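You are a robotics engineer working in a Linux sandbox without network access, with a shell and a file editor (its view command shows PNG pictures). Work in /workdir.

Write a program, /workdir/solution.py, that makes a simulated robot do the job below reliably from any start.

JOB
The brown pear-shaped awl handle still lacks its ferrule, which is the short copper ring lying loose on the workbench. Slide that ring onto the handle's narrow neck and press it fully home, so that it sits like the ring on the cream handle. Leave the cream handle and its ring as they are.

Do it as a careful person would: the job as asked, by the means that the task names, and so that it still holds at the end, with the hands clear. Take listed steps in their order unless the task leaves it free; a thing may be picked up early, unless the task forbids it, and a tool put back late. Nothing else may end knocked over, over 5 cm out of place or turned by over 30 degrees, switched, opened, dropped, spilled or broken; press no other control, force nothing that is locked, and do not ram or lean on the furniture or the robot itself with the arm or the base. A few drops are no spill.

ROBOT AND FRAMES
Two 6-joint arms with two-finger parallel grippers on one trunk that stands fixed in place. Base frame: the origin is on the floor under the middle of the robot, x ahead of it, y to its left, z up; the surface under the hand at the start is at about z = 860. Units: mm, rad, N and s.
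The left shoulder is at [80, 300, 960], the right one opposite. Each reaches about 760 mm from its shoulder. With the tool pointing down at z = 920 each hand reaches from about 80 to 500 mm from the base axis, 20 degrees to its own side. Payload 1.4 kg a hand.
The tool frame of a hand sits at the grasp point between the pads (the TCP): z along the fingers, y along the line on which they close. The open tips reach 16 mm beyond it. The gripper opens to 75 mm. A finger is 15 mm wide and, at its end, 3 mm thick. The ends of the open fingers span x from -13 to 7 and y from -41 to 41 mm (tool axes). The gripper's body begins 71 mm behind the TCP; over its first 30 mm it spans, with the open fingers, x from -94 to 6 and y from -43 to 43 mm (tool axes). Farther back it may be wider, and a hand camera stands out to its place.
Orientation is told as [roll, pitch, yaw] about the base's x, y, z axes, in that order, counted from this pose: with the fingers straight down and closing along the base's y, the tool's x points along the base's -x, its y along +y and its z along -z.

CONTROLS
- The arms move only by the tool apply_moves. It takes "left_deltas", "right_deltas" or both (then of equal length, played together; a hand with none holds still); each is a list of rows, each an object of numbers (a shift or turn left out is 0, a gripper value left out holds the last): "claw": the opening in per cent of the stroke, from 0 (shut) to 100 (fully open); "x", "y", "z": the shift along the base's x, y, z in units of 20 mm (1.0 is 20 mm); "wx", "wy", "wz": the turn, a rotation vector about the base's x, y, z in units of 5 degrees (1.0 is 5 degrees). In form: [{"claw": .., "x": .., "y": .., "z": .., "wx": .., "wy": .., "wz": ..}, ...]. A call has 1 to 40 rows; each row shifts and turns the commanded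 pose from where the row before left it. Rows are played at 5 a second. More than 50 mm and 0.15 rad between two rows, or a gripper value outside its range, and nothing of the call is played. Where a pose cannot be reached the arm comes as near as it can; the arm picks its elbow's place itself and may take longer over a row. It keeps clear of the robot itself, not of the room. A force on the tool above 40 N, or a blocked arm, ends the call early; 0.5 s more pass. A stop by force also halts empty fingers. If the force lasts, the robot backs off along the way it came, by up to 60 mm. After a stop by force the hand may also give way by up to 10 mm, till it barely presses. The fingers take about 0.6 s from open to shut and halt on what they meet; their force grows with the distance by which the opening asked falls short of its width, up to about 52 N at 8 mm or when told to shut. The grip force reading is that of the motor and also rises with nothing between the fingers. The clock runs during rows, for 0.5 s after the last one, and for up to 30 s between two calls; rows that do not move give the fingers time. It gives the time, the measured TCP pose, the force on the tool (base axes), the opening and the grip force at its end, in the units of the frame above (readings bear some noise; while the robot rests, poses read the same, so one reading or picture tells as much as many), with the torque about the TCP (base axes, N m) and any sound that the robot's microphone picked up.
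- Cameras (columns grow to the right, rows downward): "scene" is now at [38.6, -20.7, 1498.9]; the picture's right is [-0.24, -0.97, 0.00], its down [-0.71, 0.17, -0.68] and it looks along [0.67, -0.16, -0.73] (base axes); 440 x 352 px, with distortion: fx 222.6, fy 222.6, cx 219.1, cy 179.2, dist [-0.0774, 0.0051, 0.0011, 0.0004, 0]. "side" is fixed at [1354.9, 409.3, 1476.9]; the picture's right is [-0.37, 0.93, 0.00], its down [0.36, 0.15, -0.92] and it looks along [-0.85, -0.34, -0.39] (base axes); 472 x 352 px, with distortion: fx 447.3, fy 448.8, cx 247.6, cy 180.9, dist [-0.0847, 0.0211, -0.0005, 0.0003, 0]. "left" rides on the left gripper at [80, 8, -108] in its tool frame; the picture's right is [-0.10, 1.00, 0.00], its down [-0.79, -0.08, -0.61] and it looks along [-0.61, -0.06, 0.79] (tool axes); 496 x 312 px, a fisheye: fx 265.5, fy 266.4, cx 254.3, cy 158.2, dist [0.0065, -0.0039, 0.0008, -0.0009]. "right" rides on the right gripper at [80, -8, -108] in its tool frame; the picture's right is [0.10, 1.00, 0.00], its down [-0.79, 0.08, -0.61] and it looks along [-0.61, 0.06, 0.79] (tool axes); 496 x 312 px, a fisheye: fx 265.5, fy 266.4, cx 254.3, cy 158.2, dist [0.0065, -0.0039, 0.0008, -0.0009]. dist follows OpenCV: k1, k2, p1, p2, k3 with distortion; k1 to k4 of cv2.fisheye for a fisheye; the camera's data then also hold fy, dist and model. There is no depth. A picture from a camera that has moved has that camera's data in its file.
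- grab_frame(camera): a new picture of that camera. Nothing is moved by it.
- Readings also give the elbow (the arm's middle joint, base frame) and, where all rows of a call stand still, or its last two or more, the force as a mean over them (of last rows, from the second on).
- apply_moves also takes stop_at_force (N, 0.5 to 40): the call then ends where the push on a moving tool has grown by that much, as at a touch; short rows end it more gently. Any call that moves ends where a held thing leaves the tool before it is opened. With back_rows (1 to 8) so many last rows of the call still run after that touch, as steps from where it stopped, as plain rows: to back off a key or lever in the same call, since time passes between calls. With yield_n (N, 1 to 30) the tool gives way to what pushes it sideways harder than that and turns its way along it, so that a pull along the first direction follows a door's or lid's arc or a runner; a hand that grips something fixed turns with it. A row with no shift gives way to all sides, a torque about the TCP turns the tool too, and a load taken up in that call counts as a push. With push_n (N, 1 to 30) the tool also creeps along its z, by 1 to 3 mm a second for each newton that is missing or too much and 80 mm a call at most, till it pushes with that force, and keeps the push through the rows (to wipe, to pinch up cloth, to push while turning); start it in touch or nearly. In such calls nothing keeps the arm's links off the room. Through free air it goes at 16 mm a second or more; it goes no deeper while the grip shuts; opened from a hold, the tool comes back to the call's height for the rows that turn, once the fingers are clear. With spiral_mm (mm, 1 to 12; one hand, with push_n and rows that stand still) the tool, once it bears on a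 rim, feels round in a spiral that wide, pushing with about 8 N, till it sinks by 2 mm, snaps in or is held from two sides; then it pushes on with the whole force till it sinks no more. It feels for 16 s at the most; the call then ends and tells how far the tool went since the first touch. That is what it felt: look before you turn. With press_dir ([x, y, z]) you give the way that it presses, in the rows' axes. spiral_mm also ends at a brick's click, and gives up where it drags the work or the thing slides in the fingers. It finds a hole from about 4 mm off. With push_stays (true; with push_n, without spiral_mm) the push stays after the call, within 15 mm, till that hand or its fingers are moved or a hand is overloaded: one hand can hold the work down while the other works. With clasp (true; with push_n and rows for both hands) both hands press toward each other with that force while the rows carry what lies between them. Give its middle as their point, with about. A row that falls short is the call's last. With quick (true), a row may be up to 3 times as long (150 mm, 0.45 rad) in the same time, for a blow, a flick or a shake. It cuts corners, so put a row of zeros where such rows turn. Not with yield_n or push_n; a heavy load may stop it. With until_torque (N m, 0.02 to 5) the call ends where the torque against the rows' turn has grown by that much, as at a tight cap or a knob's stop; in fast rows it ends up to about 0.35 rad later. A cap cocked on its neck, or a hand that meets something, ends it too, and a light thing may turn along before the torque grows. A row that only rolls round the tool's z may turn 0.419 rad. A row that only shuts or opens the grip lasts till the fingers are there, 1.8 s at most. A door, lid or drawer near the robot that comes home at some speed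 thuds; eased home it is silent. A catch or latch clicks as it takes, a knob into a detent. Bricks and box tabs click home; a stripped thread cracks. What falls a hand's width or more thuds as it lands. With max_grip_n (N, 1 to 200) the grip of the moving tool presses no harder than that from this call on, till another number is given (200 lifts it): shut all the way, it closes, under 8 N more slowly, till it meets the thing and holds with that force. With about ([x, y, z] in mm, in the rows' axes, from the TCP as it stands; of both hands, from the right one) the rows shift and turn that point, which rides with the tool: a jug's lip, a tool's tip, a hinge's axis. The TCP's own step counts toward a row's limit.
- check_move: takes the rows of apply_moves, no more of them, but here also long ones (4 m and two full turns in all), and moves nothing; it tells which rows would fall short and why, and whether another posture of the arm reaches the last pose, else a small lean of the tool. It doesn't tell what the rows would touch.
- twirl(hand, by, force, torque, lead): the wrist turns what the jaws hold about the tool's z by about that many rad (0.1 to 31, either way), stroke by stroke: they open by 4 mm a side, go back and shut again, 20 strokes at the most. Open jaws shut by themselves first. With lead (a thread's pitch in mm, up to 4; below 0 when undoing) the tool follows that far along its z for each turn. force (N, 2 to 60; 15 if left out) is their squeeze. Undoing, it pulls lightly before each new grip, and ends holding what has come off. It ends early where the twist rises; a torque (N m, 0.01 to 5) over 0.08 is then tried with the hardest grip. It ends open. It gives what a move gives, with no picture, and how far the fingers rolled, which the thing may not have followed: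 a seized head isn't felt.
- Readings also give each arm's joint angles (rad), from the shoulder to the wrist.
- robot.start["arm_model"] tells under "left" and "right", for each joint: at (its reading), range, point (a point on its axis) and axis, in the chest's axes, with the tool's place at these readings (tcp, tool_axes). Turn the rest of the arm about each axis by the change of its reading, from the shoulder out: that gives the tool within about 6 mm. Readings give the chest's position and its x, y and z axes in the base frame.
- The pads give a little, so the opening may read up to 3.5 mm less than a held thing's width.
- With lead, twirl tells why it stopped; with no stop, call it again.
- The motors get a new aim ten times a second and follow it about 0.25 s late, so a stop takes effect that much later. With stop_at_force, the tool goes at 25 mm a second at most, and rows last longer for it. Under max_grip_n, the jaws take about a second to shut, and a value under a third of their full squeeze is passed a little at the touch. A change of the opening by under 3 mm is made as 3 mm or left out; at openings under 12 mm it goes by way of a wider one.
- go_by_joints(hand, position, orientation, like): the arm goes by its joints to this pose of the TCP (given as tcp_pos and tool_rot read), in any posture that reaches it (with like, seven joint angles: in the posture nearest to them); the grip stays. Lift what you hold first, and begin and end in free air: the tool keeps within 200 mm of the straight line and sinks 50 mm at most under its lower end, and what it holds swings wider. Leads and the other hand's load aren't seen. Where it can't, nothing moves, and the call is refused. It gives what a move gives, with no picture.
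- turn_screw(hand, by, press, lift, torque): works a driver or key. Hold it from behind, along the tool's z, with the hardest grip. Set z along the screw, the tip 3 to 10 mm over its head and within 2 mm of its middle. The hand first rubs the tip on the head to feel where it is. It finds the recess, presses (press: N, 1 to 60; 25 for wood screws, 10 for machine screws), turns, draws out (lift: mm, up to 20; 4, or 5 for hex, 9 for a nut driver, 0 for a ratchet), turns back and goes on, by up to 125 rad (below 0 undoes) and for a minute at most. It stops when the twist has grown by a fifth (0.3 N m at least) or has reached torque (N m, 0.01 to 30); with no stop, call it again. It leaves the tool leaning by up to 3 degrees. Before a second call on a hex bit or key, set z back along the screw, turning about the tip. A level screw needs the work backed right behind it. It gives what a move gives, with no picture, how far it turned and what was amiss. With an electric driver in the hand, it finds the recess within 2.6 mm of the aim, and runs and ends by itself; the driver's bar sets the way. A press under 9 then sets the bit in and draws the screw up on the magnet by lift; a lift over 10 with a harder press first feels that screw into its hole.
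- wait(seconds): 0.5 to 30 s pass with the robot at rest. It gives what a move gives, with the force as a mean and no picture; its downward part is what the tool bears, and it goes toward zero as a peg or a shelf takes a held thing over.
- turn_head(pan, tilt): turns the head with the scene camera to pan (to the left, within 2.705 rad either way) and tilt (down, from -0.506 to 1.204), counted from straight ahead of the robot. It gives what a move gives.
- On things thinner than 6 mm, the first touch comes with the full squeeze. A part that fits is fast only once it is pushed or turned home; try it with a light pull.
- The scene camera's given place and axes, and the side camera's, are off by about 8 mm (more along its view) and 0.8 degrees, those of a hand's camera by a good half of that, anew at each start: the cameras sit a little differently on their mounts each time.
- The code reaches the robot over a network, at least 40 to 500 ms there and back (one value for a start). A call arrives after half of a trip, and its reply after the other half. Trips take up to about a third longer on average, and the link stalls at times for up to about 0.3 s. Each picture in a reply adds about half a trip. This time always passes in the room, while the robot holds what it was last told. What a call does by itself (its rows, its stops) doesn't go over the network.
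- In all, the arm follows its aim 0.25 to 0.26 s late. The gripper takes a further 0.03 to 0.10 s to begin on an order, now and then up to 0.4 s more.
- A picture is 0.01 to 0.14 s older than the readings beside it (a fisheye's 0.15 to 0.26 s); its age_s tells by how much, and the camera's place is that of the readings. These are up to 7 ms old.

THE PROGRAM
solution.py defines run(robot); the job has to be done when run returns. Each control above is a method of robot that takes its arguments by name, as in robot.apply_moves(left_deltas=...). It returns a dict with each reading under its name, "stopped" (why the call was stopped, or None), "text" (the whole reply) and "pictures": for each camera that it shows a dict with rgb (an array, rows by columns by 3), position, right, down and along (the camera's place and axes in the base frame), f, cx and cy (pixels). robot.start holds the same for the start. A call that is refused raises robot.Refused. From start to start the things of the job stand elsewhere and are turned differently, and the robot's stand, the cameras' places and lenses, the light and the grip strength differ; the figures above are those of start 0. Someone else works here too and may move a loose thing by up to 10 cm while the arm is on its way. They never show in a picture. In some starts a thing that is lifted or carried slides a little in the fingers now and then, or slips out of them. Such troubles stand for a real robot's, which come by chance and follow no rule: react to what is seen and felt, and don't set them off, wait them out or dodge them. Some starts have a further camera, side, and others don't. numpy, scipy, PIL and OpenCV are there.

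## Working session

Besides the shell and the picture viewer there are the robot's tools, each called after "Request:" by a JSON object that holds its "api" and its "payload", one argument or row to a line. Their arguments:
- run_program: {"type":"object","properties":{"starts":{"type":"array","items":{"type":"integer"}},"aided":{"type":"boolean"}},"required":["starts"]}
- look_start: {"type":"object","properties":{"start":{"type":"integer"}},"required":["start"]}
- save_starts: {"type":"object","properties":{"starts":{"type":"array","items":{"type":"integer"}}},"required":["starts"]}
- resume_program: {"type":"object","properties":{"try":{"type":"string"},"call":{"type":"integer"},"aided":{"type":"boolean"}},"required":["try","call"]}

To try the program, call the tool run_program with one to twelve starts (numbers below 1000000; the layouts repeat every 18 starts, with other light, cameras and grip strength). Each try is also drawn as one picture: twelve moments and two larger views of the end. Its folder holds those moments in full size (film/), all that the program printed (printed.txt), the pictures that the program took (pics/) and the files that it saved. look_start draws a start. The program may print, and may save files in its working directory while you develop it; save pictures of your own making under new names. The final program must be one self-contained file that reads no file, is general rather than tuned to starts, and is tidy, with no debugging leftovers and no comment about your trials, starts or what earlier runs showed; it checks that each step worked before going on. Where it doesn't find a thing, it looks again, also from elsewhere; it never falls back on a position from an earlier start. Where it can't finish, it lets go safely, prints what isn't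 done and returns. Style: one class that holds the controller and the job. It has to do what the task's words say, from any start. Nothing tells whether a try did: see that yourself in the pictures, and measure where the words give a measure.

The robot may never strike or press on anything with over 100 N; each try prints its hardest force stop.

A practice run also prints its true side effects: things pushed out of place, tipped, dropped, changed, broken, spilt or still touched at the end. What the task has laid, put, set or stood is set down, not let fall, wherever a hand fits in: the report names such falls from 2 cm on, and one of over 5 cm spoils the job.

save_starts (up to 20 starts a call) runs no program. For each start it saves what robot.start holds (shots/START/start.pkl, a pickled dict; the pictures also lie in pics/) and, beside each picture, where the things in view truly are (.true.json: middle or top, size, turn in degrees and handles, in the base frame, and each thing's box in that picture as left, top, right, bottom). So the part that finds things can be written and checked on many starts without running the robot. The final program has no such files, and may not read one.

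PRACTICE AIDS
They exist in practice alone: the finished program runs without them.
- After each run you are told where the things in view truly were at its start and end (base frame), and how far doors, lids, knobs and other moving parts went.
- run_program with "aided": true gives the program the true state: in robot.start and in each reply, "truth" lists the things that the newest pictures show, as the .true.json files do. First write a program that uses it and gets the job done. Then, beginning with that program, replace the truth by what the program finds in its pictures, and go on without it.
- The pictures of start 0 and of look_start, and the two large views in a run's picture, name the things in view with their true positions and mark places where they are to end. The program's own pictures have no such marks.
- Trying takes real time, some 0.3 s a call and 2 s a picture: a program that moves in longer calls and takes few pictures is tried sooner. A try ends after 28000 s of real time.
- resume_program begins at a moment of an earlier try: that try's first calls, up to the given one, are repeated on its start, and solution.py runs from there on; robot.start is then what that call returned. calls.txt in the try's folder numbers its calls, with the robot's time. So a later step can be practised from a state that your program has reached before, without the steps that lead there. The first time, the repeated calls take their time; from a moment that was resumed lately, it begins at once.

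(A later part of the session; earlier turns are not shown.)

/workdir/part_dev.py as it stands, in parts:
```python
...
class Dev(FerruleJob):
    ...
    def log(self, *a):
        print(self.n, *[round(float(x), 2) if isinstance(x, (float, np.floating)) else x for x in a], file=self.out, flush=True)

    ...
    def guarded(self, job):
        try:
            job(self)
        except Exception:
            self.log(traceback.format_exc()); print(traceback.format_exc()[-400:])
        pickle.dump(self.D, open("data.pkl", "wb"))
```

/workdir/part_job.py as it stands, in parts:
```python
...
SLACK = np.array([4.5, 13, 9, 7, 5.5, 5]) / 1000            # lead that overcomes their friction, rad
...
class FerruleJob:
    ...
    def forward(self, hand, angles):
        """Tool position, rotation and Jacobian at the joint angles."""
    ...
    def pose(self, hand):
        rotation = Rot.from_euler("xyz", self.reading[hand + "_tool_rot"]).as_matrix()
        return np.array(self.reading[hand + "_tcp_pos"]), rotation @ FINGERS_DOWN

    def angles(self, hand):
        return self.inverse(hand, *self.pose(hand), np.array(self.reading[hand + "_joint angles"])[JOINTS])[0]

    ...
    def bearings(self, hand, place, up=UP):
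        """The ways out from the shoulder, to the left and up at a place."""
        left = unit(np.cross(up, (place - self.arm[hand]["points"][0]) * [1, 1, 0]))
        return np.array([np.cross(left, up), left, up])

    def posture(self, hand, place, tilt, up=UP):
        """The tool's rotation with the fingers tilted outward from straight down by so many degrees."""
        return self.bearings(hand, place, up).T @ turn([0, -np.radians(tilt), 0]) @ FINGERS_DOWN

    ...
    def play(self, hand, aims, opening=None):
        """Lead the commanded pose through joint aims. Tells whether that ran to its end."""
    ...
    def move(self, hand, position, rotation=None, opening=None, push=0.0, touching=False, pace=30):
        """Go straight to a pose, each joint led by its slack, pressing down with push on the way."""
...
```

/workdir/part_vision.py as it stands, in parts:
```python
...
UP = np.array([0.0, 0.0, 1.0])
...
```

```bash
cd /workdir; cat part_dev.py; echo -------; cat exp20.py; echo ------; cat vw.py; ls runs | tail -20
```

```text
import pickle, traceback
np.set_printoptions(suppress=True, precision=1, linewidth=220)


class Dev(FerruleJob):
    REPEAT = 0

    def __init__(self, robot):
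        super().__init__(robot)
        self.out, self.D, self.T, self.tag, self.n = open("log.txt", "w"), [], {}, "", 0
        self.upd(robot.start)
        grab, moves = robot.grab_frame, robot.apply_moves

        class Proxy:
            start, Refused = robot.start, robot.Refused

            def grab_frame(_, **k):
                r = grab(**k); self.n += 1; self.upd(r); return r

            def apply_moves(_, **k):
                r = moves(**k); self.n += 1
                odd = [l for l in r["text"].split("\n") if "sound" in l or "heard" in l]
                if r["stopped"] or odd: self.log("STOP", r["stopped"], odd)
                return r
        self.robot = Proxy()

    def upd(self, r):
        for t in r.get("truth", []):
            if t["name"] == "walnut awl handle": self.T.update(handle=np.array(t["centre"]), htilt=t["tilt"])
            if t["name"] == "copper ferrule" and t["centre"][0] < 790: self.T.update(ring=np.array(t["centre"]), rtilt=t["tilt"])

    def log(self, *a):
        print(self.n, *[round(float(x), 2) if isinstance(x, (float, np.floating)) else x for x in a], file=self.out, flush=True)

    def note(self, what, *a):
        T = self.T
        if what in ("ring", "handle"):
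            if T: a = (a[0], np.degrees(a[1][:2]), *a[2:], "true", T[what], T[what[0] + "tilt"])
            if self.D: self.D[-1].setdefault("fits", []).append((what, *a[:3]))
        if what == "held": a = (a[0], np.degrees(np.arctan2(-a[1][0], -a[1][2])), a[2])
        if what in ("at", "swept", "righted", "over", "recess", "press") and T: a = (*a, "true", T["ring"] - T["handle"] - [0, 0, 47], T["handle"], T["htilt"])
        self.log(what, *a)

    def look(self, hand):
        pic = super().look(hand)
        keep = {k: v for k, v in pic.items() if k not in ("image", "mask")}
        self.D.append(dict(tag=self.tag + str(self.n), cam=hand, pic=keep, mask=pic["mask"] > .5, T=dict(self.T), pose=self.pose(hand), width=self.opening(hand), n=self.n))
        return pic

    def move(self, hand, position, rotation=None, *a, **k):
        p0 = self.pose(hand)[0]
        ok = super().move(hand, position, rotation, *a, **k)
        B = self.bearings(hand, p0)
        self.log("   mv", hand, B @ (position - p0), "err", B @ (self.pose(hand)[0] - position), "" if rotation is None else np.degrees(B @ turn_between(rotation, self.pose(hand)[1])))
        return ok

    def repeat(self, hand, attempt, offset):
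        return attempt < self.REPEAT

    def guarded(self, job):
        try:
            job(self)
        except Exception:
            self.log(traceback.format_exc()); print(traceback.format_exc()[-400:])
        pickle.dump(self.D, open("data.pkl", "wb"))

-------
def job(s):
    s.tag = "survey"
    for h in HANDS:
        s.go_to_lookout(h); s.calibrate(h); s.log("mount", s.mount[h]); s.look(h)
    for h in HANDS:
        s.go_to_lookout(h, -.35); s.look(h)
    ring, handle = s.T["ring"] - 7 * UP, s.T["handle"] - 40 * UP
    s.tag = "ring"
    spot = s.take_ring("right", ring)
    if spot is None: print("no ring"); return
    home = None
    s.shift("right", 95 * UP - 90 * s.bearings("right", ring)[0])
    if s.radius("right", handle) > 565:
        park = np.array([400., -330, 980]); s.move("right", park, s.posture("right", park, 30))
        goal = spot - max(0, s.radius("right", spot) - 520) * s.bearings("right", spot)[0]
        s.tag = "carry"
        r = s.carry_handle("left", handle, goal)
        if r is None: print("no handle"); return
        home, handle = r
        s.go_to_lookout("left", -.35)
    s.tag = "slide"
    seen = s.slide_on("right", handle)
    if seen is None: print("not on"); return
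    s.tag = "press"
    s.grip("right", 32); s.shift("right", 38 * seen[1], pace=10)
    s.recess("right", *seen)
    seen = s.press_home("right", *seen, s.least_tilt("right", seen[0] + 110 * UP, range(22, 50, 2)))
    if seen is None: print("no press"); return
    s.recess("right", *seen)
    s.go_to_lookout("right", -.35)
    if home is not None:
        s.tag = "return"
        r = s.carry_handle("left", seen[0] * [1, 1, 0] + BENCH_Z * UP, home)
        s.go_to_lookout("left", -.35)


def run(robot):
    s = Dev(robot); s.REPEAT = 2; s.guarded(job)
------
import sys
from common import *
D=pickle.load(open(sys.argv[1]+'/data.pkl','rb'));ims=[];ns=[int(v) for v in sys.argv[2].split(',')] if ',' in sys.argv[2] else None
h=int(sys.argv[3]) if len(sys.argv)>3 else 50;cols=int(sys.argv[4]) if len(sys.argv)>4 else 6
if ns is None: a,b,st=[int(v) for v in sys.argv[2].split(':')];S=[x for x in D if a<=x['n']<=b][::st]
else: S=[x for x in D if x['n'] in ns]
for x in S:
    p=x['pic'];pos,R=x['pose']
    if h: c=project(p,pos+R@[5,0,22]);im=crop(p['rgb'],c,h,100/h)[::-1,::-1].copy()
    else: im=p['rgb'][::-1,::-1].copy()
    cv2.putText(im,x['tag'],(2,12),0,.45,(0,255,0));ims.append(im)
sheet(ims,cols,'pics/a.png')
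008_start10
009_start7
010_start7
011_start7
012_start7
013_start24
013_start7
014_start7
015_start7
016_start7
017_start7
018_start7
019_start19
019_start21
019_start7
020_start21
020_start7
021_start19
021_start21
021_start7
```

```bash
cd /workdir; grep -v "mv\|held" runs/021_start19/log.txt | sed -n 1,200p | cut -c1-200 | tail -90
```

```text
66 swept [ 0.4 -0.5  1.3] true [ 1.  0. -1.] [526. -66. 901.] 5
69 handle [531.7 -55.8 874.3] [-4.7 -3.1] 0.31 true [522. -70. 901.] 4
69 righted [-3.6  0.4  1.4] true [-2. -3.  0.] [522. -70. 901.] 4
72 handle [529.4 -57.  884.5] [-4.9 -0.8] 0.3 true [523. -67. 900.] 0
74 handle [529.3 -58.5 882.7] [-4.9 -0.8] 0.31 true [523. -67. 900.] 0
74 at [-7.  -0.1  3.3] true [-8. -4.  1.] [523. -67. 900.] 0
76 handle [529.4 -57.7 883.2] [-2.3  0.4] 0.3 true [527. -66. 901.] 5
76 swept [ 1.  -0.5  0.6] true [ 0.  0. -1.] [527. -66. 901.] 5
79 handle [531.8 -55.3 873.8] [-4.8 -2.7] 0.3 true [522. -70. 901.] 4
79 righted [-4.3 -0.   1.9] true [-3. -2.  0.] [522. -70. 901.] 4
82 handle [530.2 -58.5 884.3] [-4.9 -0.7] 0.31 true [523. -67. 900.] 0
84 handle [529.6 -58.5 882.7] [-4.8 -0.9] 0.31 true [523. -67. 900.] 0
84 at [-7.2 -1.9  2.6] true [-6. -6.  1.] [523. -67. 900.] 0
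87 handle [529.2 -58.4 882.9] [-4.8 -0.9] 0.31 true [523. -67. 900.] 0
87 at [-6.9 -1.8  1.4] true [-7. -6.  0.] [523. -67. 900.] 0
90 handle [528.9 -58.1 882.6] [-4.9 -0.9] 0.3 true [523. -67. 900.] 0
90 at [-6.6 -1.7  2.7] true [-6. -6.  1.] [523. -67. 900.] 0
93 handle [529.8 -58.6 882.8] [-4.9 -0.8] 0.3 true [523. -67. 900.] 0
93 at [-6.8 -0.3  3.4] true [-7. -5.  1.] [523. -67. 900.] 0
95 handle [528.8 -58.1 883.2] [-2.8 -0.5] 0.28 true [527. -66. 901.] 5
95 swept [ 2.1 -0.4 -0.8] true [ 0. -1. -2.] [527. -66. 901.] 5
98 handle [531.6 -54.8 874.3] [-4.9 -3.2] 0.31 true [522. -70. 901.] 4
98 righted [-3.5  0.3  1.6] true [-2. -3.  0.] [522. -70. 901.] 4
101 handle [529.5 -58.5 884.4] [-5.  -0.7] 0.29 true [523. -68. 900.] 0
103 handle [529.4 -59.  883. ] [-4.9 -0.8] 0.3 true [523. -68. 900.] 0
103 at [-7.5  0.4  2. ] true [-8. -4.  0.] [523. -68. 900.] 0
105 handle [529.8 -58.2 883. ] [-2.3  0.4] 0.31 true [526. -66. 901.] 4
105 swept [-0.5 -0.4  0.8] true [ 0. -1. -1.] [526. -66. 901.] 4
108 handle [533.  -55.  873.4] [-4.4 -0.3] 0.29 true [524. -68. 900.] 0
108 righted [-9.1 -3.   1.7] true [-6. -6.  0.] [524. -68. 900.] 0
111 handle [530.4 -58.5 884.6] [-4.9 -0.8] 0.31 true [524. -68. 900.] 0
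113 handle [530.1 -59.  883.2] [-4.9 -0.7] 0.33 true [524. -68. 900.] 0
113 at [-7.5 -0.8  2.6] true [-8. -5.  1.] [524. -68. 900.] 0
115 handle [529.3 -57.5 883.1] [-2.4  0.1] 0.3 true [527. -66. 901.] 5
115 swept [ 0.9 -0.6  1.1] true [ 0. -1. -1.] [527. -66. 901.] 5
118 handle [531.8 -54.8 874.5] [-4.4 -3.6] 0.32 true [523. -70. 901.] 4
118 righted [-3.7  0.   1.6] true [-2. -4.  0.] [523. -70. 901.] 4
121 handle [530.7 -57.4 884.2] [-5.  -0.7] 0.29 true [524. -68. 900.] 0
123 handle [530.1 -58.7 882.8] [-4.9 -0.7] 0.31 true [524. -68. 900.] 0
123 at [-6.2 -1.1  3.9] true [-6. -4.  2.] [524. -68. 900.] 0
125 handle [529.7 -57.9 882.9] [-2.5  0.1] 0.3 true [527. -66. 901.] 5
125 swept [ 0.6 -0.4 -0. ] true [ 0. -1. -2.] [527. -66. 901.] 5
128 handle [532.2 -55.  874.2] [-5.1 -3.1] 0.31 true [522. -70. 901.] 4
128 righted [-3.9  0.3  1.8] true [-2. -3.  0.] [522. -70. 901.] 4
131 handle [530.5 -59.  884.2] [-5.  -0.7] 0.3 true [524. -68. 900.] 0
133 handle [530.3 -59.  882.8] [-4.9 -0.8] 0.32 true [524. -68. 900.] 0
133 at [-7.7 -1.3  3.2] true [-8. -6.  1.] [524. -68. 900.] 0
136 handle [529.9 -58.1 882.8] [-4.8 -1. ] 0.31 true [524. -68. 900.] 0
136 at [-7.6 -2.2  1.9] true [-7. -6.  0.] [524. -68. 900.] 0
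139 handle [530.1 -59.  882.7] [-4.9 -0.7] 0.32 true [524. -68. 900.] 0
139 at [-8.2 -0.5  1.2] true [-9. -5. -1.] [524. -68. 900.] 0
141 handle [529.8 -57.2 882.8] [-2.4  0.5] 0.3 true [527. -66. 901.] 5
141 swept [-0.7 -1.3  1.2] true [ 0. -2. -1.] [527. -66. 901.] 5
144 handle [533.4 -54.5 873.3] [-4.5 -0.5] 0.29 true [524. -68. 900.] 0
144 righted [-8.3 -2.7  2.6] true [-5. -5.  1.] [524. -68. 900.] 0
147 handle [530.8 -58.9 884.5] [-5.  -0.7] 0.31 true [524. -68. 900.] 0
149 handle [531.1 -58.8 882.5] [-5.  -0.7] 0.32 true [524. -68. 900.] 0
149 at [-7.6 -0.5  4.1] true [-7. -4.  2.] [524. -68. 900.] 0
151 handle [530.7 -57.7 883.1] [-2.7  0.2] 0.3 true [528. -66. 901.] 5
151 swept [ 1.1 -0.4  0.9] true [ 0. -1. -1.] [528. -66. 901.] 5
154 handle [533.2 -54.9 874.2] [-5.2 -3.5] 0.32 true [523. -70. 901.] 4
154 righted [-4.   0.2  1.7] true [-2. -3.  0.] [523. -70. 901.] 4
157 handle [530.9 -58.9 884. ] [-5.  -0.7] 0.3 true [524. -68. 900.] 0
159 handle [530.9 -58.7 882.5] [-5.  -0.7] 0.3 true [524. -68. 900.] 0
159 at [-7.7 -0.7  2.9] true [-7. -5.  1.] [524. -68. 900.] 0
161 handle [529.7 -57.3 883. ] [-2.9 -0.1] 0.29 true [528. -66. 901.] 5
161 swept [ 1.9 -0.2 -0.3] true [ 0. -1. -2.] [528. -66. 901.] 5
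164 handle [533.3 -55.4 874.2] [-5.4 -2.5] 0.3 true [523. -70. 901.] 3
164 righted [-3.6  0.1  1.6] true [-2. -2.  0.] [523. -70. 901.] 3
167 handle [530.7 -58.8 884.3] [-5.  -0.7] 0.3 true [525. -68. 900.] 0
169 handle [530.7 -59.3 882.6] [-4.9 -0.7] 0.32 true [525. -68. 900.] 0
169 at [-7.7 -0.6  3.4] true [-9. -5.  1.] [525. -68. 900.] 0
171 handle [529.6 -57.2 882.6] [-2.1 -0.1] 0.29 true [528. -67. 901.] 4
171 swept [ 0.2 -0.4  0.2] true [-1. -1. -2.] [528. -67. 901.] 4
174 handle [534.4 -56.1 873.5] [-4.9 -3.4] 0.31 true [524. -71. 901.] 4
174 righted [-4.7  0.   2.4] true [-3. -3.  0.] [524. -71. 901.] 4
177 handle [530.7 -57.8 884.2] [-5.  -0.7] 0.3 true [525. -68. 900.] 0
179 handle [530.1 -57.9 882.9] [-4.9 -0.8] 0.32 true [525. -68. 900.] 0
179 at [-8.3 -2.   1.8] true [-8. -6.  0.] [525. -68. 900.] 0
182 handle [530.8 -59.2 883. ] [-5.  -0.7] 0.32 true [525. -68. 900.] 0
182 at [-10.1   0.1  -0.6] true [-11.  -6.  -3.] [525. -68. 900.] 0
185 handle [530.9 -59.  882.7] [-4.9 -0.7] 0.3 true [525. -68. 900.] 0
185 at [-9.5 -0.1  0.7] true [-10.  -5.  -1.] [525. -68. 900.] 0
188 handle [531.6 -58.7 882.5] [-4.9 -0.8] 0.3 true [525. -68. 900.] 0
188 at [-7.4  0.1  2.9] true [-7. -4.  1.] [525. -68. 900.] 0
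190 handle [530.8 -58.  883. ] [-2.6  0.1] 0.29 true [528. -67. 901.] 5
190 swept [ 1.1 -0.3 -0.4] true [ 0.  0. -2.] [528. -67. 901.] 5
193 handle [534.1 -56.  874. ] [-4.5 -3.3] 0.31 true [524. -70. 901.] 4
193 righted [-4.  -0.1  1.9] true [-2. -3.  0.] [524. -70. 901.] 4
196 handle [531.6 -58.5 884.2] [-4.9 -0.7] 0.3 true [525. -68. 900.] 0
```

```bash
cd /workdir; grep -v "held" runs/021_start7/log.txt | cut -c1-200 | sed -n 25,130p
```

```text
25    mv right [-90.   -0.5  95. ] err [ 0.7 -1.1  1.5] 
26    mv right [106.3  49.5  12.8] err [-0.8  1.1 -2.7] [0.1 0.2 0.5]
27 handle [466.3  40.8 854.5] [2.2 0.5] 0.24 true [470.  42. 900.] 0
28    mv right [ 26.3   0.5 -41.1] err [-1.6  0.6 -0. ] [-0.   0.2  0. ]
29 handle [467.3  39.1 856.5] [1.9 0.6] 0.25 true [470.  42. 900.] 0
30    mv right [22.4 -2.  -8.2] err [ 0.1  0.2 -2.3] [0.2 0.4 0. ]
31 handle [472.3  40.  856.2] [2.5 0. ] 0.2 true [470.  42. 900.] 0
31 at [-12.6   3.9   0.2] true [-14.  -7.   0.] [470.  42. 900.] 0
32    mv right [-1.9 -7.6  3.3] err [-0.8  0.3 -0. ] [-0.1  0.1  0.1]
33    mv right [ 6.8  3.7 -1.5] err [ 0.7  0.2 -0.6] [-0.1  0.   0.3]
34 handle [469.9  40.3 856.3] [1.7 1. ] 0.26 true [470.  42. 900.] 0
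34 at [-5.7 -3.2  1.9] true [-6. -9.  1.] [470.  42. 900.] 0
35    mv right [-8.5  6.2  2.3] err [-0.2 -0.4 -0.5] [-0.   0.1  0. ]
36    mv right [ 6.2 -2.8 -1.1] err [-0.9 -0.2 -2.7] [-0.   0.3 -0. ]
37 handle [471.8  39.  855.9] [1.9 0.8] 0.23 true [470.  42. 900.] 0
37 at [-9.7  2.5  0. ] true [-12.  -7.  -1.] [470.  42. 900.] 0
38    mv right [-4.5 -4.9  3.8] err [-0.  -0.3  0.4] [-0.1 -0.1 -0.1]
39    mv right [ 6.   2.8 -1.9] err [-0.6 -0.1 -2.2] [-0.1  0.2  0.1]
40 handle [470.4  41.3 856.3] [1.8 0.9] 0.23 true [470.  42. 900.] 0
40 at [-9.1 -2.9 -0.1] true [ -8. -10.   0.] [470.  42. 900.] 0
41    mv right [-5.   5.7  4.3] err [ 0.4 -0.1  1.9] [-0.2 -0.3  0.1]
42    mv right [ 5.6 -2.8 -3.6] err [-0.8  0.1 -1.3] [0.1 0.3 0.2]
43 handle [470.8  38.2 855.9] [2.2 0.4] 0.21 true [470.  42. 900.] 0
43 at [-7.1  3.8  1.6] true [-12.  -6.   1.] [470.  42. 900.] 0
44    mv right [10.9 -3.7 -1.8] err [-0.  -0.5  0. ] [0.1 0.1 0. ]
45 handle [471.5  37.7 856.9] [1.9 1. ] 0.22 true [471.  43. 900.] 2
45 swept [ 3.4 -0.7 -0.8] true [-2. -3. -1.] [471.  43. 900.] 2
47    mv right [ 6.2 -0.2  4.4] err [1.5 0.8 3.7] [-0.2 -0.7  0.4]
48 handle [469.5  38.  858.5] [3.5 1.4] 0.26 true [472.  43. 901.] 3
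48 righted [ 0.5  0.1 -1.6] true [ 0. -1. -1.] [472.  43. 901.] 3
49    mv right [ 0.3 -0.1  9.6] err [-0.2  0.4 -0.9] 
50    mv right [-26.6  -1.1  -7.2] err [-0.2 -0.4  1.2] [ 0.  -0.  -0.3]
51 handle [472.1  41.  856. ] [1.8 0.8] 0.22 true [470.  42. 900.] 0
52    mv right [10.7  2.6 -4.9] err [ 0.7  2.8 -0. ] [ 0.2 -0.1  0.4]
53 handle [469.8  40.8 856.2] [1.9 0.7] 0.23 true [470.  42. 900.] 0
53 at [-5.4  1.9  2.3] true [-9. -5.  2.] [470.  42. 900.] 0
54    mv right [-8.6 -3.6  1.9] err [ 0.9 -0.2  2.4] [-0.2 -0.2  0.2]
55    mv right [ 5.   2.1 -4. ] err [ 0.2  0.7 -0.8] [-0.1  0.1  0.3]
56 handle [470.2  40.9 855.9] [1.8 0.8] 0.23 true [470.  42. 900.] 0
56 at [-8.1  0.6  2.2] true [-10.  -7.   2.] [470.  42. 900.] 0
57    mv right [12.  -0.5 -2.4] err [-0.4 -0.5 -0.1] [-0.   0.  -0.1]
58 handle [471.2  40.3 857.1] [1.4 0.8] 0.22 true [472.  43. 901.] 2
58 swept [ 3.6  0.3 -1. ] true [-3. -1. -2.] [472.  43. 901.] 2
60    mv right [6.  0.3 3.9] err [ 2.9 -0.5  4. ] [-0.2 -1.   0.3]
61 handle [469.3  38.7 859.5] [2.6 2. ] 0.24 true [472.  45. 901.] 4
61 righted [ 3.5  0.  -2.4] true [ 1.  0. -1.] [472.  45. 901.] 4
62    mv right [ 0.4 -0.2 10.4] err [1.  0.5 0.1] 
63    mv right [-29.1   0.   -9.3] err [-1.  -0.1 -0.1] [ 0.   0.4 -0.2]
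64 handle [469.7  40.7 856. ] [1.8 0.8] 0.23 true [470.  42. 900.] 0
65    mv right [ 8.3  0.3 -3.4] err [ 0.1 -0.3 -1.3] [-0.  -0.   0.1]
66 handle [470.   39.  855.8] [1.7 1. ] 0.22 true [470.  42. 900.] 0
66 at [-7.1  0.8  1.5] true [-10.  -7.   1.] [470.  42. 900.] 0
67    mv right [11.  -0.7 -1.7] err [-0.8 -0.3 -1.5] [-0.1  0.1 -0. ]
68 handle [471.3  38.9 857. ] [1.2 1.1] 0.23 true [471.  43. 900.] 1
68 swept [ 2.8  0.1 -2.4] true [-3. -2. -2.] [471.  43. 900.] 1
70    mv right [ 6.2 -0.3  4.1] err [ 1.9 -0.3  3.8] [-0.3 -1.   0.3]
71 handle [469.7  38.4 859. ] [2.1 1.4] 0.26 true [472.  44. 901.] 3
71 righted [ 2.3 -0.1 -2.3] true [-1.  0. -1.] [472.  44. 901.] 3
72    mv right [ 0.4 -0.2 10.3] err [0.5 0.2 0.8] 
73    mv right [-27.7   0.1  -9.6] err [0.6 0.3 0.4] [ 0.   0.2 -0.1]
74 handle [468.1  38.6 856.8] [1.6 1. ] 0.22 true [471.  43. 900.] 0
75    mv right [ 5.3  0.7 -3.2] err [0.8 0.1 0.6] [-0.1 -0.2 -0. ]
76 handle [468.5  39.9 856. ] [1.7 1. ] 0.23 true [471.  43. 900.] 0
76 at [-8.4 -0.7  3.8] true [-12. -11.   3.] [471.  43. 900.] 0
77    mv right [12.2  0.7 -4. ] err [-1.7  0.2 -1.4] [-0.1  0.3 -0. ]
78 handle [469.3  39.7 856.6] [1.5 1.3] 0.21 true [471.  43. 900.] 0
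78 swept [ 1.6  0.3 -1.9] true [-4. -3. -2.] [471.  43. 900.] 0
80    mv right [7.2 0.1 4.6] err [ 1.7 -0.4  3.6] [-0.3 -0.9  0.3]
81 handle [469.1  39.4 858.5] [2.3 1.8] 0.25 true [471.  44. 900.] 2
81 righted [ 0.6 -0.1 -1.7] true [-1.  0.  0.] [471.  44. 900.] 2
82    mv right [ 0.3 -0.1  9.7] err [ 0.7 -0.3 -1.4] 
83    mv right [-27.4   0.8  -6.5] err [0.2 0.9 0.8] [ 0.1  0.2 -0.1]
84 handle [469.3  40.5 856.5] [1.8 0.8] 0.22 true [471.  43. 900.] 0
85    mv right [ 8.5 -1.3 -4.2] err [0.6 0.  0.1] [ 0.  -0.1  0.1]
86 handle [471.2  39.9 855.8] [1.8 0.9] 0.25 true [471.  43. 900.] 0
86 at [-8.6  1.6  3.2] true [-12.  -8.   3.] [471.  43. 900.] 0
87    mv right [-5.6 -3.2  0.7] err [-0.9  1.5 -0.6] [-0.  -0.2  0.2]
88    mv right [ 6.8  0.1 -0.9] err [-0.7  1.4 -1.8] [-0.1  0.   0. ]
89 handle [469.8  39.6 856.5] [1.4 1.3] 0.22 true [471.  43. 900.] 0
89 at [-7.3 -0.1  0.2] true [-11.  -8.   0.] [471.  43. 900.] 0
90    mv right [-6.6 -0.   3.9] err [ 1.8 -0.9  2.7] [-0.1 -0.5 -0. ]
91    mv right [ 4.2  0.8 -4.3] err [-2.5  0.9 -3.3] [-0.1  0.5  0. ]
92 handle [469.8  40.4 856.1] [1.6 1.1] 0.24 true [471.  43. 900.] 0
92 at [-11.1   0.6  -0.6] true [-14. -10.  -1.] [471.  43. 900.] 0
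93    mv right [-2.9 -1.2  4.5] err [ 1.6 -0.   1.8] [-0.1 -0.2  0.1]
94    mv right [ 4.3  0.6 -3.4] err [ 0.9  0.6 -0.8] [-0.2 -0.2 -0.1]
95 handle [469.8  40.2 856.5] [1.5 1.2] 0.21 true [471.  43. 900.] 0
95 at [-6.9  0.5  1.6] true [-11.  -8.   2.] [471.  43. 900.] 0
96    mv right [10.8 -0.5 -1.7] err [-0.5 -0.1 -0.7] [-0.2 -0.  -0.1]
97 handle [470.4  38.9 856.9] [0.9 1.2] 0.22 true [471.  44. 900.] 1
97 swept [ 4.5  0.6 -0.9] true [-3. -2. -1.] [471.  44. 900.] 1
99    mv right [ 6.2 -0.2  5. ] err [ 1.9 -0.8  3.3] [-0.4 -0.8  0.2]
100 handle [470.   39.3 858.5] [2.5 2.1] 0.25 true [472.  45. 901.] 3
100 righted [ 0.8 -0.2 -1.5] true [-1.  0. -1.] [472.  45. 901.] 3
101    mv right [ 0.3 -0.1  9.5] err [1.3 0.5 0.9] 
102    mv right [-28.4   0.3  -8.6] err [-0.2  0.1  0.6] [ 0.1 -0.1 -0.1]
103 handle [471.4  41.  856.7] [1.5 1.1] 0.21 true [471.  43. 900.] 0
104    mv right [ 9.7 -0.5 -4. ] err [-0.5  0.6 -1.4] [-0.1  0.3  0.3]
105 handle [470.9  40.3 856.1] [1.6 1. ] 0.24 true [471.  43. 900.] 0
105 at [-7.9  1.1  1.7] true [-11.  -7.   1.] [471.  43. 900.] 0
106    mv right [11.7 -1.  -2. ] err [ 0.6  0.2 -0. ] [ 0.1  0.2 -0. ]
107 handle [472.2  39.9 857.1] [1.1 1.4] 0.22 true [472.  45. 901.] 3
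107 swept [ 4.   0.4 -0.8] true [-3. -1. -2.] [472.  45. 901.] 3
109    mv right [ 5.3 -0.6  4.2] err [ 1.7 -0.4  3.7] [-0.3 -0.8  0.4]
110 handle [470.2  39.  859. ] [2.3 1.6] 0.24 true [472.  45. 901.] 3
110 righted [ 2.3  0.1 -2.1] true [ 0.  0. -1.] [472.  45. 901.] 3
```

```bash
cd /workdir; cat > exp21.py <<'EOF'
def job(s):
    h = "right"
    np.set_printoptions(precision=2)
    place = np.array([520., -70, 1000])
    s.move(h, place, s.posture(h, place, 45))
    B = s.bearings(h, place)
    for rep in range(3):
        s.move(h, place + 5 * UP); s.move(h, place, pace=5)
        q0, p0 = s.angles(h), s.pose(h)[0]
        J = s.forward(h, q0)[2]
        s.log("J pitch", B @ J[:3, 3], B @ J[:3, 4], B @ J[:3, 5], "sh", B @ J[:3, 1], B @ J[:3, 2])
        way = np.linalg.solve(J, [0, 0, 1, 0, 0, 0])
        s.log("way", way * 1000)
        out = []
        for k in range(16):
            s.play(h, [q0 + SLACK * np.tanh(way / 0.0005) + way * (k * 0.3 - 2.4)])
            out.append(B @ (s.pose(h)[0] - p0))
        s.log("cart\n", np.array(out).T)
        s.move(h, place + 5 * UP); s.move(h, place, pace=5)
        q0, p0 = s.angles(h), s.pose(h)[0]
        j = np.argmax(np.abs(J[2, 3:])) + 3
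        e = np.eye(6)[j] / J[2, j]
        out = []
        for k in range(16):
            s.play(h, [q0 + e * k * 0.25])
            out.append(B @ (s.pose(h)[0] - p0))
        s.log("wrist\n", np.array(out).T)
    # hold at the edge
    s.move(h, place, pace=5); s.move(h, place + 5 * UP, pace=5); p0 = s.pose(h)[0]; out = []
    for k in range(12):
        s.play(h, [s.aim[h]]); out.append(B @ (s.pose(h)[0] - p0))
    s.log("hold\n", np.array(out).T)


def run(robot):
    s = Dev(robot); s.guarded(job)
EOF
cat part_vision.py part_job.py part_dev.py exp21.py > solution.py
```

```text
(no output)
```

Request:
{"api": "run_program", "payload": {
  "starts": [7,19],
  "aided": true
}}

```text
start 7: the program ran to its end; ended at 128 s after 123 calls; force stops 0; side effects: none; picture: runs/022_start7/film.png
truly, at the start (base frame, mm): walnut awl handle middle [470.0, 42.0, 900.0], turned 167.0 degrees; caliper slider middle [606.0, -291.0, 864.0], slid to -0.0 (shut 0.0, open 120.0); sliding caliper middle [614.0, -230.0, 863.0], turned 90.0 degrees; copper ferrule middle [430.0, -50.0, 867.0], turned -90.0 degrees; half-inch copper pipe middle [665.0, -245.0, 868.0], turned -89.0 degrees; speed dial middle [582.0, 544.0, 967.0], turned to 0.0 degrees (shut 0.0, open 270.0); spindle gouge middle [761.0, 287.0, 877.0], turned -1.0 degrees; pencil middle [650.0, -80.0, 864.0], turned -5.0 degrees; steel awl shaft middle [719.0, -220.0, 862.0], turned 0.0 degrees; maple blank middle [650.0, 70.0, 880.0], turned 2.0 degrees; lathe switch middle [587.0, 592.0, 965.0], turned to -16.0 degrees (shut -16.0, open 16.0); parting tool middle [761.0, 219.0, 877.0], turned 1.0 degrees; roughing gouge middle [761.0, 355.0, 877.0], turned 2.0 degrees; steel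 awl shaft middle [770.0, -220.0, 862.0], turned -175.0 degrees; cherry blank middle [655.0, -5.0, 880.0], turned -3.0 degrees; round-nose scraper middle [761.0, 151.0, 877.0], turned -2.0 degrees
truly, at the end (base frame, mm): walnut awl handle middle [470.0, 42.0, 900.0], turned 167.0 degrees; copper ferrule middle [430.0, -50.0, 867.0], turned -90.0 degrees; pencil middle [650.0, -80.0, 864.0], turned -5.0 degrees; cherry blank middle [655.0, -5.0, 880.0], turned -3.0 degrees; maple blank middle [650.0, 70.0, 880.0], turned 2.0 degrees; sliding caliper middle [614.0, -230.0, 863.0], turned 90.0 degrees; half-inch copper pipe middle [665.0, -245.0, 868.0], turned -89.0 degrees; caliper slider middle [606.0, -291.0, 864.0], slid to -0.0 (shut 0.0, open 120.0); steel awl shaft middle [719.0, -220.0, 862.0], turned 0.0 degrees; copper ferrule middle [810.0, -10.0, 933.0], turned -90.0 degrees; speed dial middle [582.0, 544.0, 967.0], turned to 0.0 degrees (shut 0.0, open 270.0); maple awl handle middle [810.0, -10.0, 900.0], turned -90.0 degrees; steel awl shaft middle [770.0, -220.0, 862.0], turned -175.0 degrees; spindle gouge middle [761.0, 287.0, 877.0], turned -1.0 degrees; lathe switch middle [587.0, 592.0, 965.0], turned to -16.0 degrees (shut -16.0, open 16.0); round-nose scraper middle [761.0, 151.0, 877.0], turned -2.0 degrees
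truly, parts that move: caliper slider slides from 0 (shut) to 120 (open) mm: -0 at the start, -0 to -0 on the way, -0 at the end; speed dial turns from 0 (shut) to 270 (open) degrees: 0 at the start, 0 to 0 on the way, 0 at the end; lathe switch turns from -16 (shut) to 16 (open) degrees: -16 at the start, -16 to -16 on the way, -16 at the end

start 19: the program ran to its end; ended at 150 s after 123 calls; force stops 0; side effects: none; picture: runs/022_start19/film.png
truly, at the start (base frame, mm): walnut awl handle middle [639.0, 102.0, 900.0], turned -87.0 degrees; caliper slider middle [505.0, -351.0, 864.0], slid to -0.0 (shut 0.0, open 120.0); sliding caliper middle [554.0, -314.0, 863.0], turned 45.0 degrees; half-inch copper pipe middle [580.0, -361.0, 868.0], turned -134.0 degrees; steel awl shaft middle [636.0, -381.0, 862.0], turned -45.0 degrees; copper ferrule middle [552.0, -57.0, 867.0], turned -135.0 degrees; pencil middle [686.0, -233.0, 864.0], turned -50.0 degrees; steel awl shaft middle [672.0, -417.0, 862.0], turned 140.0 degrees; paint brush middle [583.0, -548.0, 868.0], turned -45.0 degrees; cherry blank middle [742.0, -184.0, 880.0], turned -48.0 degrees; wooden mallet middle [781.0, -477.0, 890.0], turned -135.0 degrees; maple blank middle [792.0, -127.0, 880.0], turned -43.0 degrees
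truly, at the end (base frame, mm): walnut awl handle middle [639.0, 102.0, 900.0], turned -87.0 degrees; copper ferrule middle [552.0, -57.0, 867.0], turned -135.0 degrees; pencil middle [686.0, -233.0, 864.0], turned -50.0 degrees; cherry blank middle [742.0, -184.0, 880.0], turned -48.0 degrees; sliding caliper middle [554.0, -314.0, 863.0], turned 45.0 degrees; maple blank middle [792.0, -127.0, 880.0], turned -43.0 degrees; caliper slider middle [505.0, -351.0, 864.0], slid to -0.0 (shut 0.0, open 120.0); half-inch copper pipe middle [580.0, -361.0, 868.0], turned -134.0 degrees; steel awl shaft middle [636.0, -381.0, 862.0], turned -45.0 degrees; steel awl shaft middle [672.0, -417.0, 862.0], turned 140.0 degrees; copper ferrule middle [849.0, -297.0, 933.0], turned -135.0 degrees; maple awl handle middle [849.0, -297.0, 900.0], turned -135.0 degrees; round-nose scraper middle [927.0, -148.0, 877.0], turned -47.0 degrees
truly, parts that move: caliper slider slides from 0 (shut) to 120 (open) mm: -0 at the start, -0 to -0 on the way, -0 at the end
```

```bash
cd /workdir; cat runs/022_start7/log.txt runs/022_start19/log.txt | grep -v " mv "
```

```text
3 J pitch [-201.03   -0.26 -138.75] [   0.24 -166.35   -0.03] [ 0.01 43.98  0.02] sh [  43.      0.06 -494.03] [-200.09   -0.26 -390.96]
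3 way [-0.    0.02 -3.99  3.97 -0.   -0.  ]
19 cart
 [[ 0.09  0.09  0.09  0.04  0.13  0.13  0.18  0.18  0.27  0.58  0.58  0.76  0.81  0.85  0.67  0.67]
 [-0.94 -0.94 -0.94 -0.8  -0.85 -0.85 -0.54 -0.54 -0.58 -0.4  -0.4  -0.49 -0.85 -0.09 -0.67 -0.67]
 [-0.1  -0.1  -0.1   0.1   0.2   0.3   0.4   0.5   0.6   1.9   2.    3.1   2.9   3.2   2.9   3.  ]]
37 wrist
 [[-0.58 -0.54 -0.54 -0.09  0.    0.    0.09  0.13  0.27  2.91  2.91  3.18  3.18  3.26  3.26  3.8 ]
 [-0.49 -0.4  -0.4  -0.18  0.    0.   -0.04 -0.18 -0.13  0.45  0.45 -0.36 -0.13 -0.18 -0.18  0.67]
 [-0.6  -0.6  -0.5  -0.2   0.1   0.1   0.1   0.2   0.2   2.    2.    2.9   2.9   2.8   2.9   3.3 ]]
39 J pitch [-199.07   -0.18 -141.55] [   0.2  -166.35   -0.05] [ 0.01 43.98  0.02] sh [  41.3     0.04 -494.16] [-202.89   -0.18 -393.73]
39 way [-0.   -0.06 -3.88  3.94  0.   -0.  ]
55 cart
 [[-0.09  0.04  0.   -0.22 -0.22 -0.27 -0.27 -0.09 -0.09  0.   -0.4  -0.18  0.13  0.27  0.27 -0.09]
 [-0.4  -0.36 -0.45 -0.45 -0.45 -0.31 -0.31 -0.4  -0.4  -0.45 -0.36  0.31  0.04  0.09  0.09  0.04]
 [ 0.2   0.2   0.3   0.9   0.9   1.3   1.4   2.2   2.3   2.4   2.2   2.4   3.9   4.    4.    3.9 ]]
73 wrist
 [[-0.04 -0.   -0.    1.03  0.98  0.98  0.98  1.3   1.34  1.39  1.39  2.95  2.95  3.67  3.62  3.71]
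 [ 0.13  0.22  0.22  0.27  0.4   0.4   0.4   0.81  0.45  0.54  0.54  0.54  0.54  0.18  0.76  0.49]
 [ 0.    0.1   0.1   0.9   1.    1.    1.    1.3   1.3   1.3   1.4   3.8   3.8   4.3   4.3   4.3 ]]
75 J pitch [-197.21   -0.12 -144.12] [   0.03 -166.35    0.07] [ 0.1  43.98  0.02] sh [  39.4     0.02 -493.45] [-206.07   -0.13 -396.18]
75 way [ 0.   -0.14 -3.77  3.91 -0.    0.  ]
91 cart
 [[-0.04 -0.04 -0.04 -0.04 -0.04  0.04  0.04  0.04  0.36  0.49  0.49  0.27  0.27  0.27 -0.04 -0.04]
 [ 0.58  0.58  0.58  0.58  0.58  0.54  0.54  0.54  1.16  0.98  0.98  0.98  0.98  0.98  1.03  1.03]
 [ 0.2   0.2   0.3   0.3   0.4   0.4   0.5   0.6   1.3   1.3   1.4   1.4   1.5   1.5   1.6   1.7 ]]
109 wrist
 [[-0.58 -0.45  0.04  0.09  0.09  0.09  0.98  0.98  1.12  1.12  1.3   4.02  3.98  4.02  4.11  4.65]
 [ 0.4   0.45 -0.13  0.18  0.18  0.18  0.4   0.4   0.45  0.45  0.36  0.22  0.58  0.    0.4   0.58]
 [ 0.    0.1   0.6   0.6   0.7   0.7   2.1   2.1   2.2   2.2   2.4   4.6   4.7   4.7   4.8   5.5 ]]
123 hold
 [[ 0.    0.13  0.13  0.22  0.22  0.22  0.31  0.36  0.4   0.49  0.49  0.49]
 [ 0.    0.04  0.04  0.    0.    0.   -0.04  0.04 -0.09 -0.13 -0.13 -0.13]
 [ 0.    0.1   0.2   0.3   0.3   0.4   0.4   0.5   0.5   0.5   0.6   0.6 ]]
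3 J pitch [-200.95   -0.05 -138.92] [  -0.1  -166.31    0.14] [ 0.4  44.03  0.2 ] sh [  40.8     0.01 -494.3 ] [-202.23   -0.05 -391.2 ]
3 way [-0.   -0.02 -3.93  3.96 -0.    0.  ]
19 cart
 [[-0.36 -0.45 -0.63 -0.54 -0.8  -0.76 -0.72 -0.72 -0.67 -0.67 -0.63 -0.63 -0.63 -0.58 -0.58 -0.58]
 [-0.27 -0.22  0.09  0.04 -0.04  0.04 -0.31 -0.31 -0.22 -0.22 -0.13 -0.13 -0.13 -0.04  0.18 -0.04]
 [ 0.2   0.2   0.1   0.1   0.6   0.7   1.1   1.2   1.2   1.5   1.8   1.9   2.1   2.2   2.4   3.2 ]]
37 wrist
 [[-0.4  -0.54  1.21  1.21  1.21  1.21  1.21  2.77  2.86  2.77  2.82  2.82  2.82  4.74  4.65  4.74]
 [ 0.09  0.27 -0.04 -0.04  0.4   0.4   0.4  -0.27  0.13  0.4   0.27  0.27  0.27  0.54  0.58  0.54]
 [ 0.2   0.1   1.5   1.5   1.4   1.4   1.4   2.9   2.8   2.6   2.6   2.7   2.7   4.2   4.2   4.2 ]]
39 J pitch [-199.55    0.17 -140.92] [  -0.03 -166.31   -0.11] [ 0.21 44.03  0.16] sh [  40.4    -0.03 -493.4 ] [-203.82    0.18 -393.17]
39 way [ 0.   -0.07 -3.87  3.94  0.    0.  ]
55 cart
 [[-1.21 -1.3  -1.3  -1.21 -1.21 -1.16 -1.12 -0.98 -0.8  -0.67 -0.54 -0.54 -0.54 -0.4  -0.22 -0.13]
 [ 0.27  0.54  0.54  0.27  0.27  0.36  0.45  0.04 -0.04  0.    0.72  0.72  0.72  0.76  0.67  0.63]
 [ 0.3   0.1   0.2   0.2   0.2   0.3   0.4   0.8   0.9   1.    2.    2.1   2.2   2.3   3.2   3.3 ]]
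73 wrist
 [[-1.07  0.18  0.13  0.09  1.52  1.52  1.52  1.57  2.33  2.33  2.33  2.95  2.95  3.    3.67  3.67]
 [ 0.31 -0.09  0.04  0.18  0.13  0.13  0.13  0.22  0.4   0.4   0.4   0.54  0.54  0.63  0.63  0.63]
 [-0.1   0.8   0.8   0.9   2.1   2.    2.    2.    2.5   2.5   2.5   3.    3.    3.    3.7   3.7 ]]
75 J pitch [-197.13   -0.19 -144.29] [   0.66 -166.31   -0.47] [-0.09 44.03  0.19] sh [  42.5     0.04 -494.7 ] [-202.55   -0.2  -396.52]
75 way [-0.   -0.09 -3.84  3.93 -0.   -0.  ]
91 cart
 [[0.67 0.67 0.58 0.58 0.58 0.58 0.54 0.54 0.54 0.54 0.36 0.49 0.49 0.49 0.49 0.49]
 [0.67 0.67 0.72 0.94 0.94 0.94 0.85 0.85 0.85 0.85 0.94 0.98 0.98 0.98 0.98 0.98]
 [2.1  1.9  1.9  1.8  1.9  1.9  2.1  2.1  2.1  2.2  1.9  2.   2.1  2.2  3.3  3.4 ]]
109 wrist
 [[-0.45 -0.4   1.07  1.07  1.03  1.03  1.16  2.33  2.33  2.37  2.33  3.04  3.13  5.14  5.14  5.14]
 [ 1.12  1.43  1.03  1.03  1.16  1.39  0.98  1.52  1.74  1.83  1.52  1.61  1.56  1.34  1.34  1.56]
 [-0.2  -0.1   1.4   1.4   1.3   1.4   1.6   2.6   2.5   2.5   2.5   4.6   4.7   6.2   6.1   6.  ]]
123 hold
 [[ 0.09  0.09  0.18  0.18  0.27  0.22  0.31  0.36  0.45  0.45  0.54  0.54]
 [-0.04 -0.04 -0.09 -0.09 -0.13 -0.22 -0.27 -0.18 -0.22 -0.22 -0.27 -0.27]
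 [ 0.1   0.2   0.3   0.3   0.4   0.4   0.5   0.4   0.4   0.5   0.5   0.6 ]]
```

```bash
cd /workdir; cut -c1-200 runs/021_start21/log.txt | head -70; grep -v held runs/019_start21/log.txt | cut -c1-200 | head -40
```

```text
1    mv right [-42.1  -0.  105.3] err [-0.3 -0.1  0.7] 
2    mv right [ 76.8 154.6  89.3] err [ 2.6  0.7 -1.8] [-0.1 -0.1  0.1]
3 mount [ 0.2 -0.6  0. ]
5    mv left [-40.7   0.  101.8] err [ 0.3 -0.3 -1. ] 
6    mv left [  76.  -154.5   91. ] err [ 1.8 -0.4 -0.3] [ 0.1 -0.  -0. ]
7 mount [-2.3 -1.2  9.6]
9    mv right [ -26.8 -136.9    1.9] err [-0.8 -0.3 -0.6] [-0.1  0.3 -0.6]
11    mv left [-26.1 136.9   0.3] err [-0.2  0.5 -0.9] [0.  0.4 0.4]
13    mv right [ 97.6 190.  -98.1] err [0.1 1.4 3.1] [ 0.5 -0.4  0.2]
14 ring [630.7 -50.9 845.8] [ 1.4 -1.7] 0.93 0.93 true [630. -50. 867.] 0
14 miss [  83.2   -7.3 -117.1]
15    mv right [ 50.6  -4.7 -77.2] err [-3.8 -0.4 -1. ] [-0.2  0.8 -0.2]
16 ring [640.8 -50.  847.1] [3.5 0.3] 0.92 1.03 true [630. -50. 867.] 0
16 miss [ 45.5  -2.  -37.2]
17    mv right [ 30.9  -1.3 -23. ] err [ 0.  -0.1 -0.2] [-0.3  0.   0.2]
18 ring [664.  -35.4 842.5] [-1.1 -1.1] 0.92 0.79 true [630. -50. 867.] 0
18 miss [ 39.2   4.2 -20.4]
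19    mv right [ 7.   4.  10.8] err [-1.5 -1.2 -5.6] [-0.   0.6  0.1]
20 ring [665.5 -29.3 841.1] [ 2.6 -2.7] 0.93 0.74 true [630. -50. 867.] 0
20 miss [ 37.9   5.3 -27.1]
21    mv right [ 25.6   6.1 -15.8] err [-0.3  0.7  1.7] [-0.1 -0.3  0.2]
22 ring [691.1 -12.9 838.7] [-1.  -3.6] 0.95 0.83 true [630. -50. 867.] 0
22 miss [ 41.7   3.2 -16.2]
23    mv right [ 9.3  2.7 15.2] err [ 0.5  0.2 -0.9] [-0.  -0.  -0.1]
24 ring [663.2 -28.1 840.4] [ 0.4 -2.8] 0.94 0.52 true [630. -50. 867.] 0
24 miss [ -0.   -2.5 -28.6]
25    mv right [-32.4  -2.6   2.4] err [-0.5 -0.6 -3.8] [-0.   0.2 -0. ]
26 ring [657.  -39.6 844.5] [ 5.4 -1.2] 0.95 0.65 true [630. -50. 867.] 0
26 miss [ 23.8  -6.8 -22. ]
27    mv right [ 15.1  -6.2 -14.5] err [ 1.1 -1.2 -0.2] [-0.1  0.1 -0.1]
28 ring [667.7 -30.2 844.9] [ 2.6 -3.5] 0.93 0.57 true [630. -50. 867.] 0
28 miss [20.8  5.  -7.7]
29    mv right [20.5  5.7 -7.8] err [3.3 0.3 9.2] [-0.  -1.   0.2]
30 ring [678.1 -15.7 842.3] [-0.5 -3.9] 0.94 0.76 true [630. -50. 867.] 0
30 miss [ 11.9   7.9 -12.5]
31    mv right [ 11.8   8.7 -12. ] err [-5.3  0.2 -6.5] [ 0.   1.2 -0. ]
32 ring [665.5 -21.2 838.4] [1.7 1.5] 0.54 0.06 true [630. -50. 867.] 0
1    mv right [-42.1  -0.  105.3] err [-0.3 -0.1  0.7] 
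2    mv right [ 76.8 154.6  89.3] err [ 1.8  0.6 -2.2] [ 0.1  0.  -0.1]
3 mount [ 0.4 -0.5  0.2]
5    mv left [-40.7   0.  101.8] err [ 0.1  0.  -0.5] 
6    mv left [  76.  -154.9   90.5] err [ 0.8  1.1 -0.8] [0.2 0.2 0. ]
7 mount [-1.9 -0.5 11. ]
9    mv right [ -26.2 -137.1    2.1] err [ 0.3 -1.2  0. ] [-0.2  0.4 -0.3]
11    mv left [-24.6 136.3  -0.5] err [-0.2  1.  -0.9] [-0.1  0.6  0.1]
12 tilt 40
13    mv right [  94.4  189.6 -100.4] err [-2.7  1.8 -1.4] [0.1 0.7 0.6]
14 ring [630.6 -51.5 845.7] [ 4.  -1.2] 0.94 1.01 true [630. -50. 867.] 0
14 miss [  4.8  -6.3 141.3]
15    mv right [ 52.9  -6.2 -70. ] err [ 0.3 -1.7  3.1] [-0.2 -0.8 -0.2]
16 ring [633.9 -52.5 850.3] [ 3.8 -0.9] 0.95 1.1 true [630. -50. 867.] 0
16 miss [-2.2 -0.4 54. ]
17    mv right [ 23.2   0.1 -24.3] err [-0.5 -1.8 -0.3] [ 0.1  0.2 -0.1]
18 ring [635.1 -51.1 851.5] [ 3.  -1.3] 0.91 0.73 true [630. -50. 867.] 0
18 miss [-2.6  2.6 20.7]
19    mv right [ 14.6   3.2 -14.9] err [-2.2  1.2 -0.4] [0.3 0.3 0.1]
20 ring [629.6 -50.2 854.3] [ 4.6 -0.8] 0.93 0.9 true [630. -50. 867.] 0
20 miss [-0.2  1.9 -3.9]
21    mv right [-2.2  1.7  3.3] err [ 2.7 -0.8 -1.8] [-0.2 -0.2  0.1]
22 ring [629.  -50.  854.8] [ 4.4 -0.9] 0.94 1.12 true [630. -50. 867.] 0
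22 miss [ 1.1  1.3 -3.7]
23    mv right [-3.1  1.2  2.4] err [ 0.4 -0.9 -3.7] [ 0.1 -0.2 -0.1]
24 ring [629.8 -49.9 854.8] [ 2.9 -1.9] 0.93 0.85 true [630. -50. 867.] 0
24 miss [-2.   0.7 -2.8]
25    mv right [-0.   0.5  3.5] err [-2.3 -0.3 -2. ] [ 0.   0.4 -0.1]
26 ring [630.8 -50.5 855.5] [ 2.3 -1.8] 0.95 0.78 true [630. -50. 867.] 0
26 miss [-3.8 -0.5 -0.4]
27    mv right [ 2.8 -0.6  2.6] err [ 2.1 -0.5  2.6] [-0.2 -0.3 -0.3]
28 ring [630.  -50.  854.3] [ 3.8 -1.9] 0.94 1.06 true [630. -50. 867.] 0
28 miss [4.2 1.  1.4]
29    mv right [-2.4  1.1 -3.7] err [ 0.3 -0.3  1.7] [-0.   0.  -0.1]
30 ring [629.7 -52.5 854.4] [ 3.2 -1.6] 0.94 1.05 true [630. -50. 867.] 0
30 miss [ 2.1 -1.8  0.2]
31    mv right [-1.6 -1.7 -1.6] err [-1.1  0.2 -3.7] [0.2 0.5 0. ]
32 ring [631.7 -52.8 854.3] [ 3.1 -1.6] 0.93 0.66 true [630. -50. 867.] 0
32 miss [-4.3 -1.1 -1.3]
33    mv right [ 2.7 -1.3  3.6] err [-1.5  1.3 -1.1] [0.1 0.5 0.2]
```

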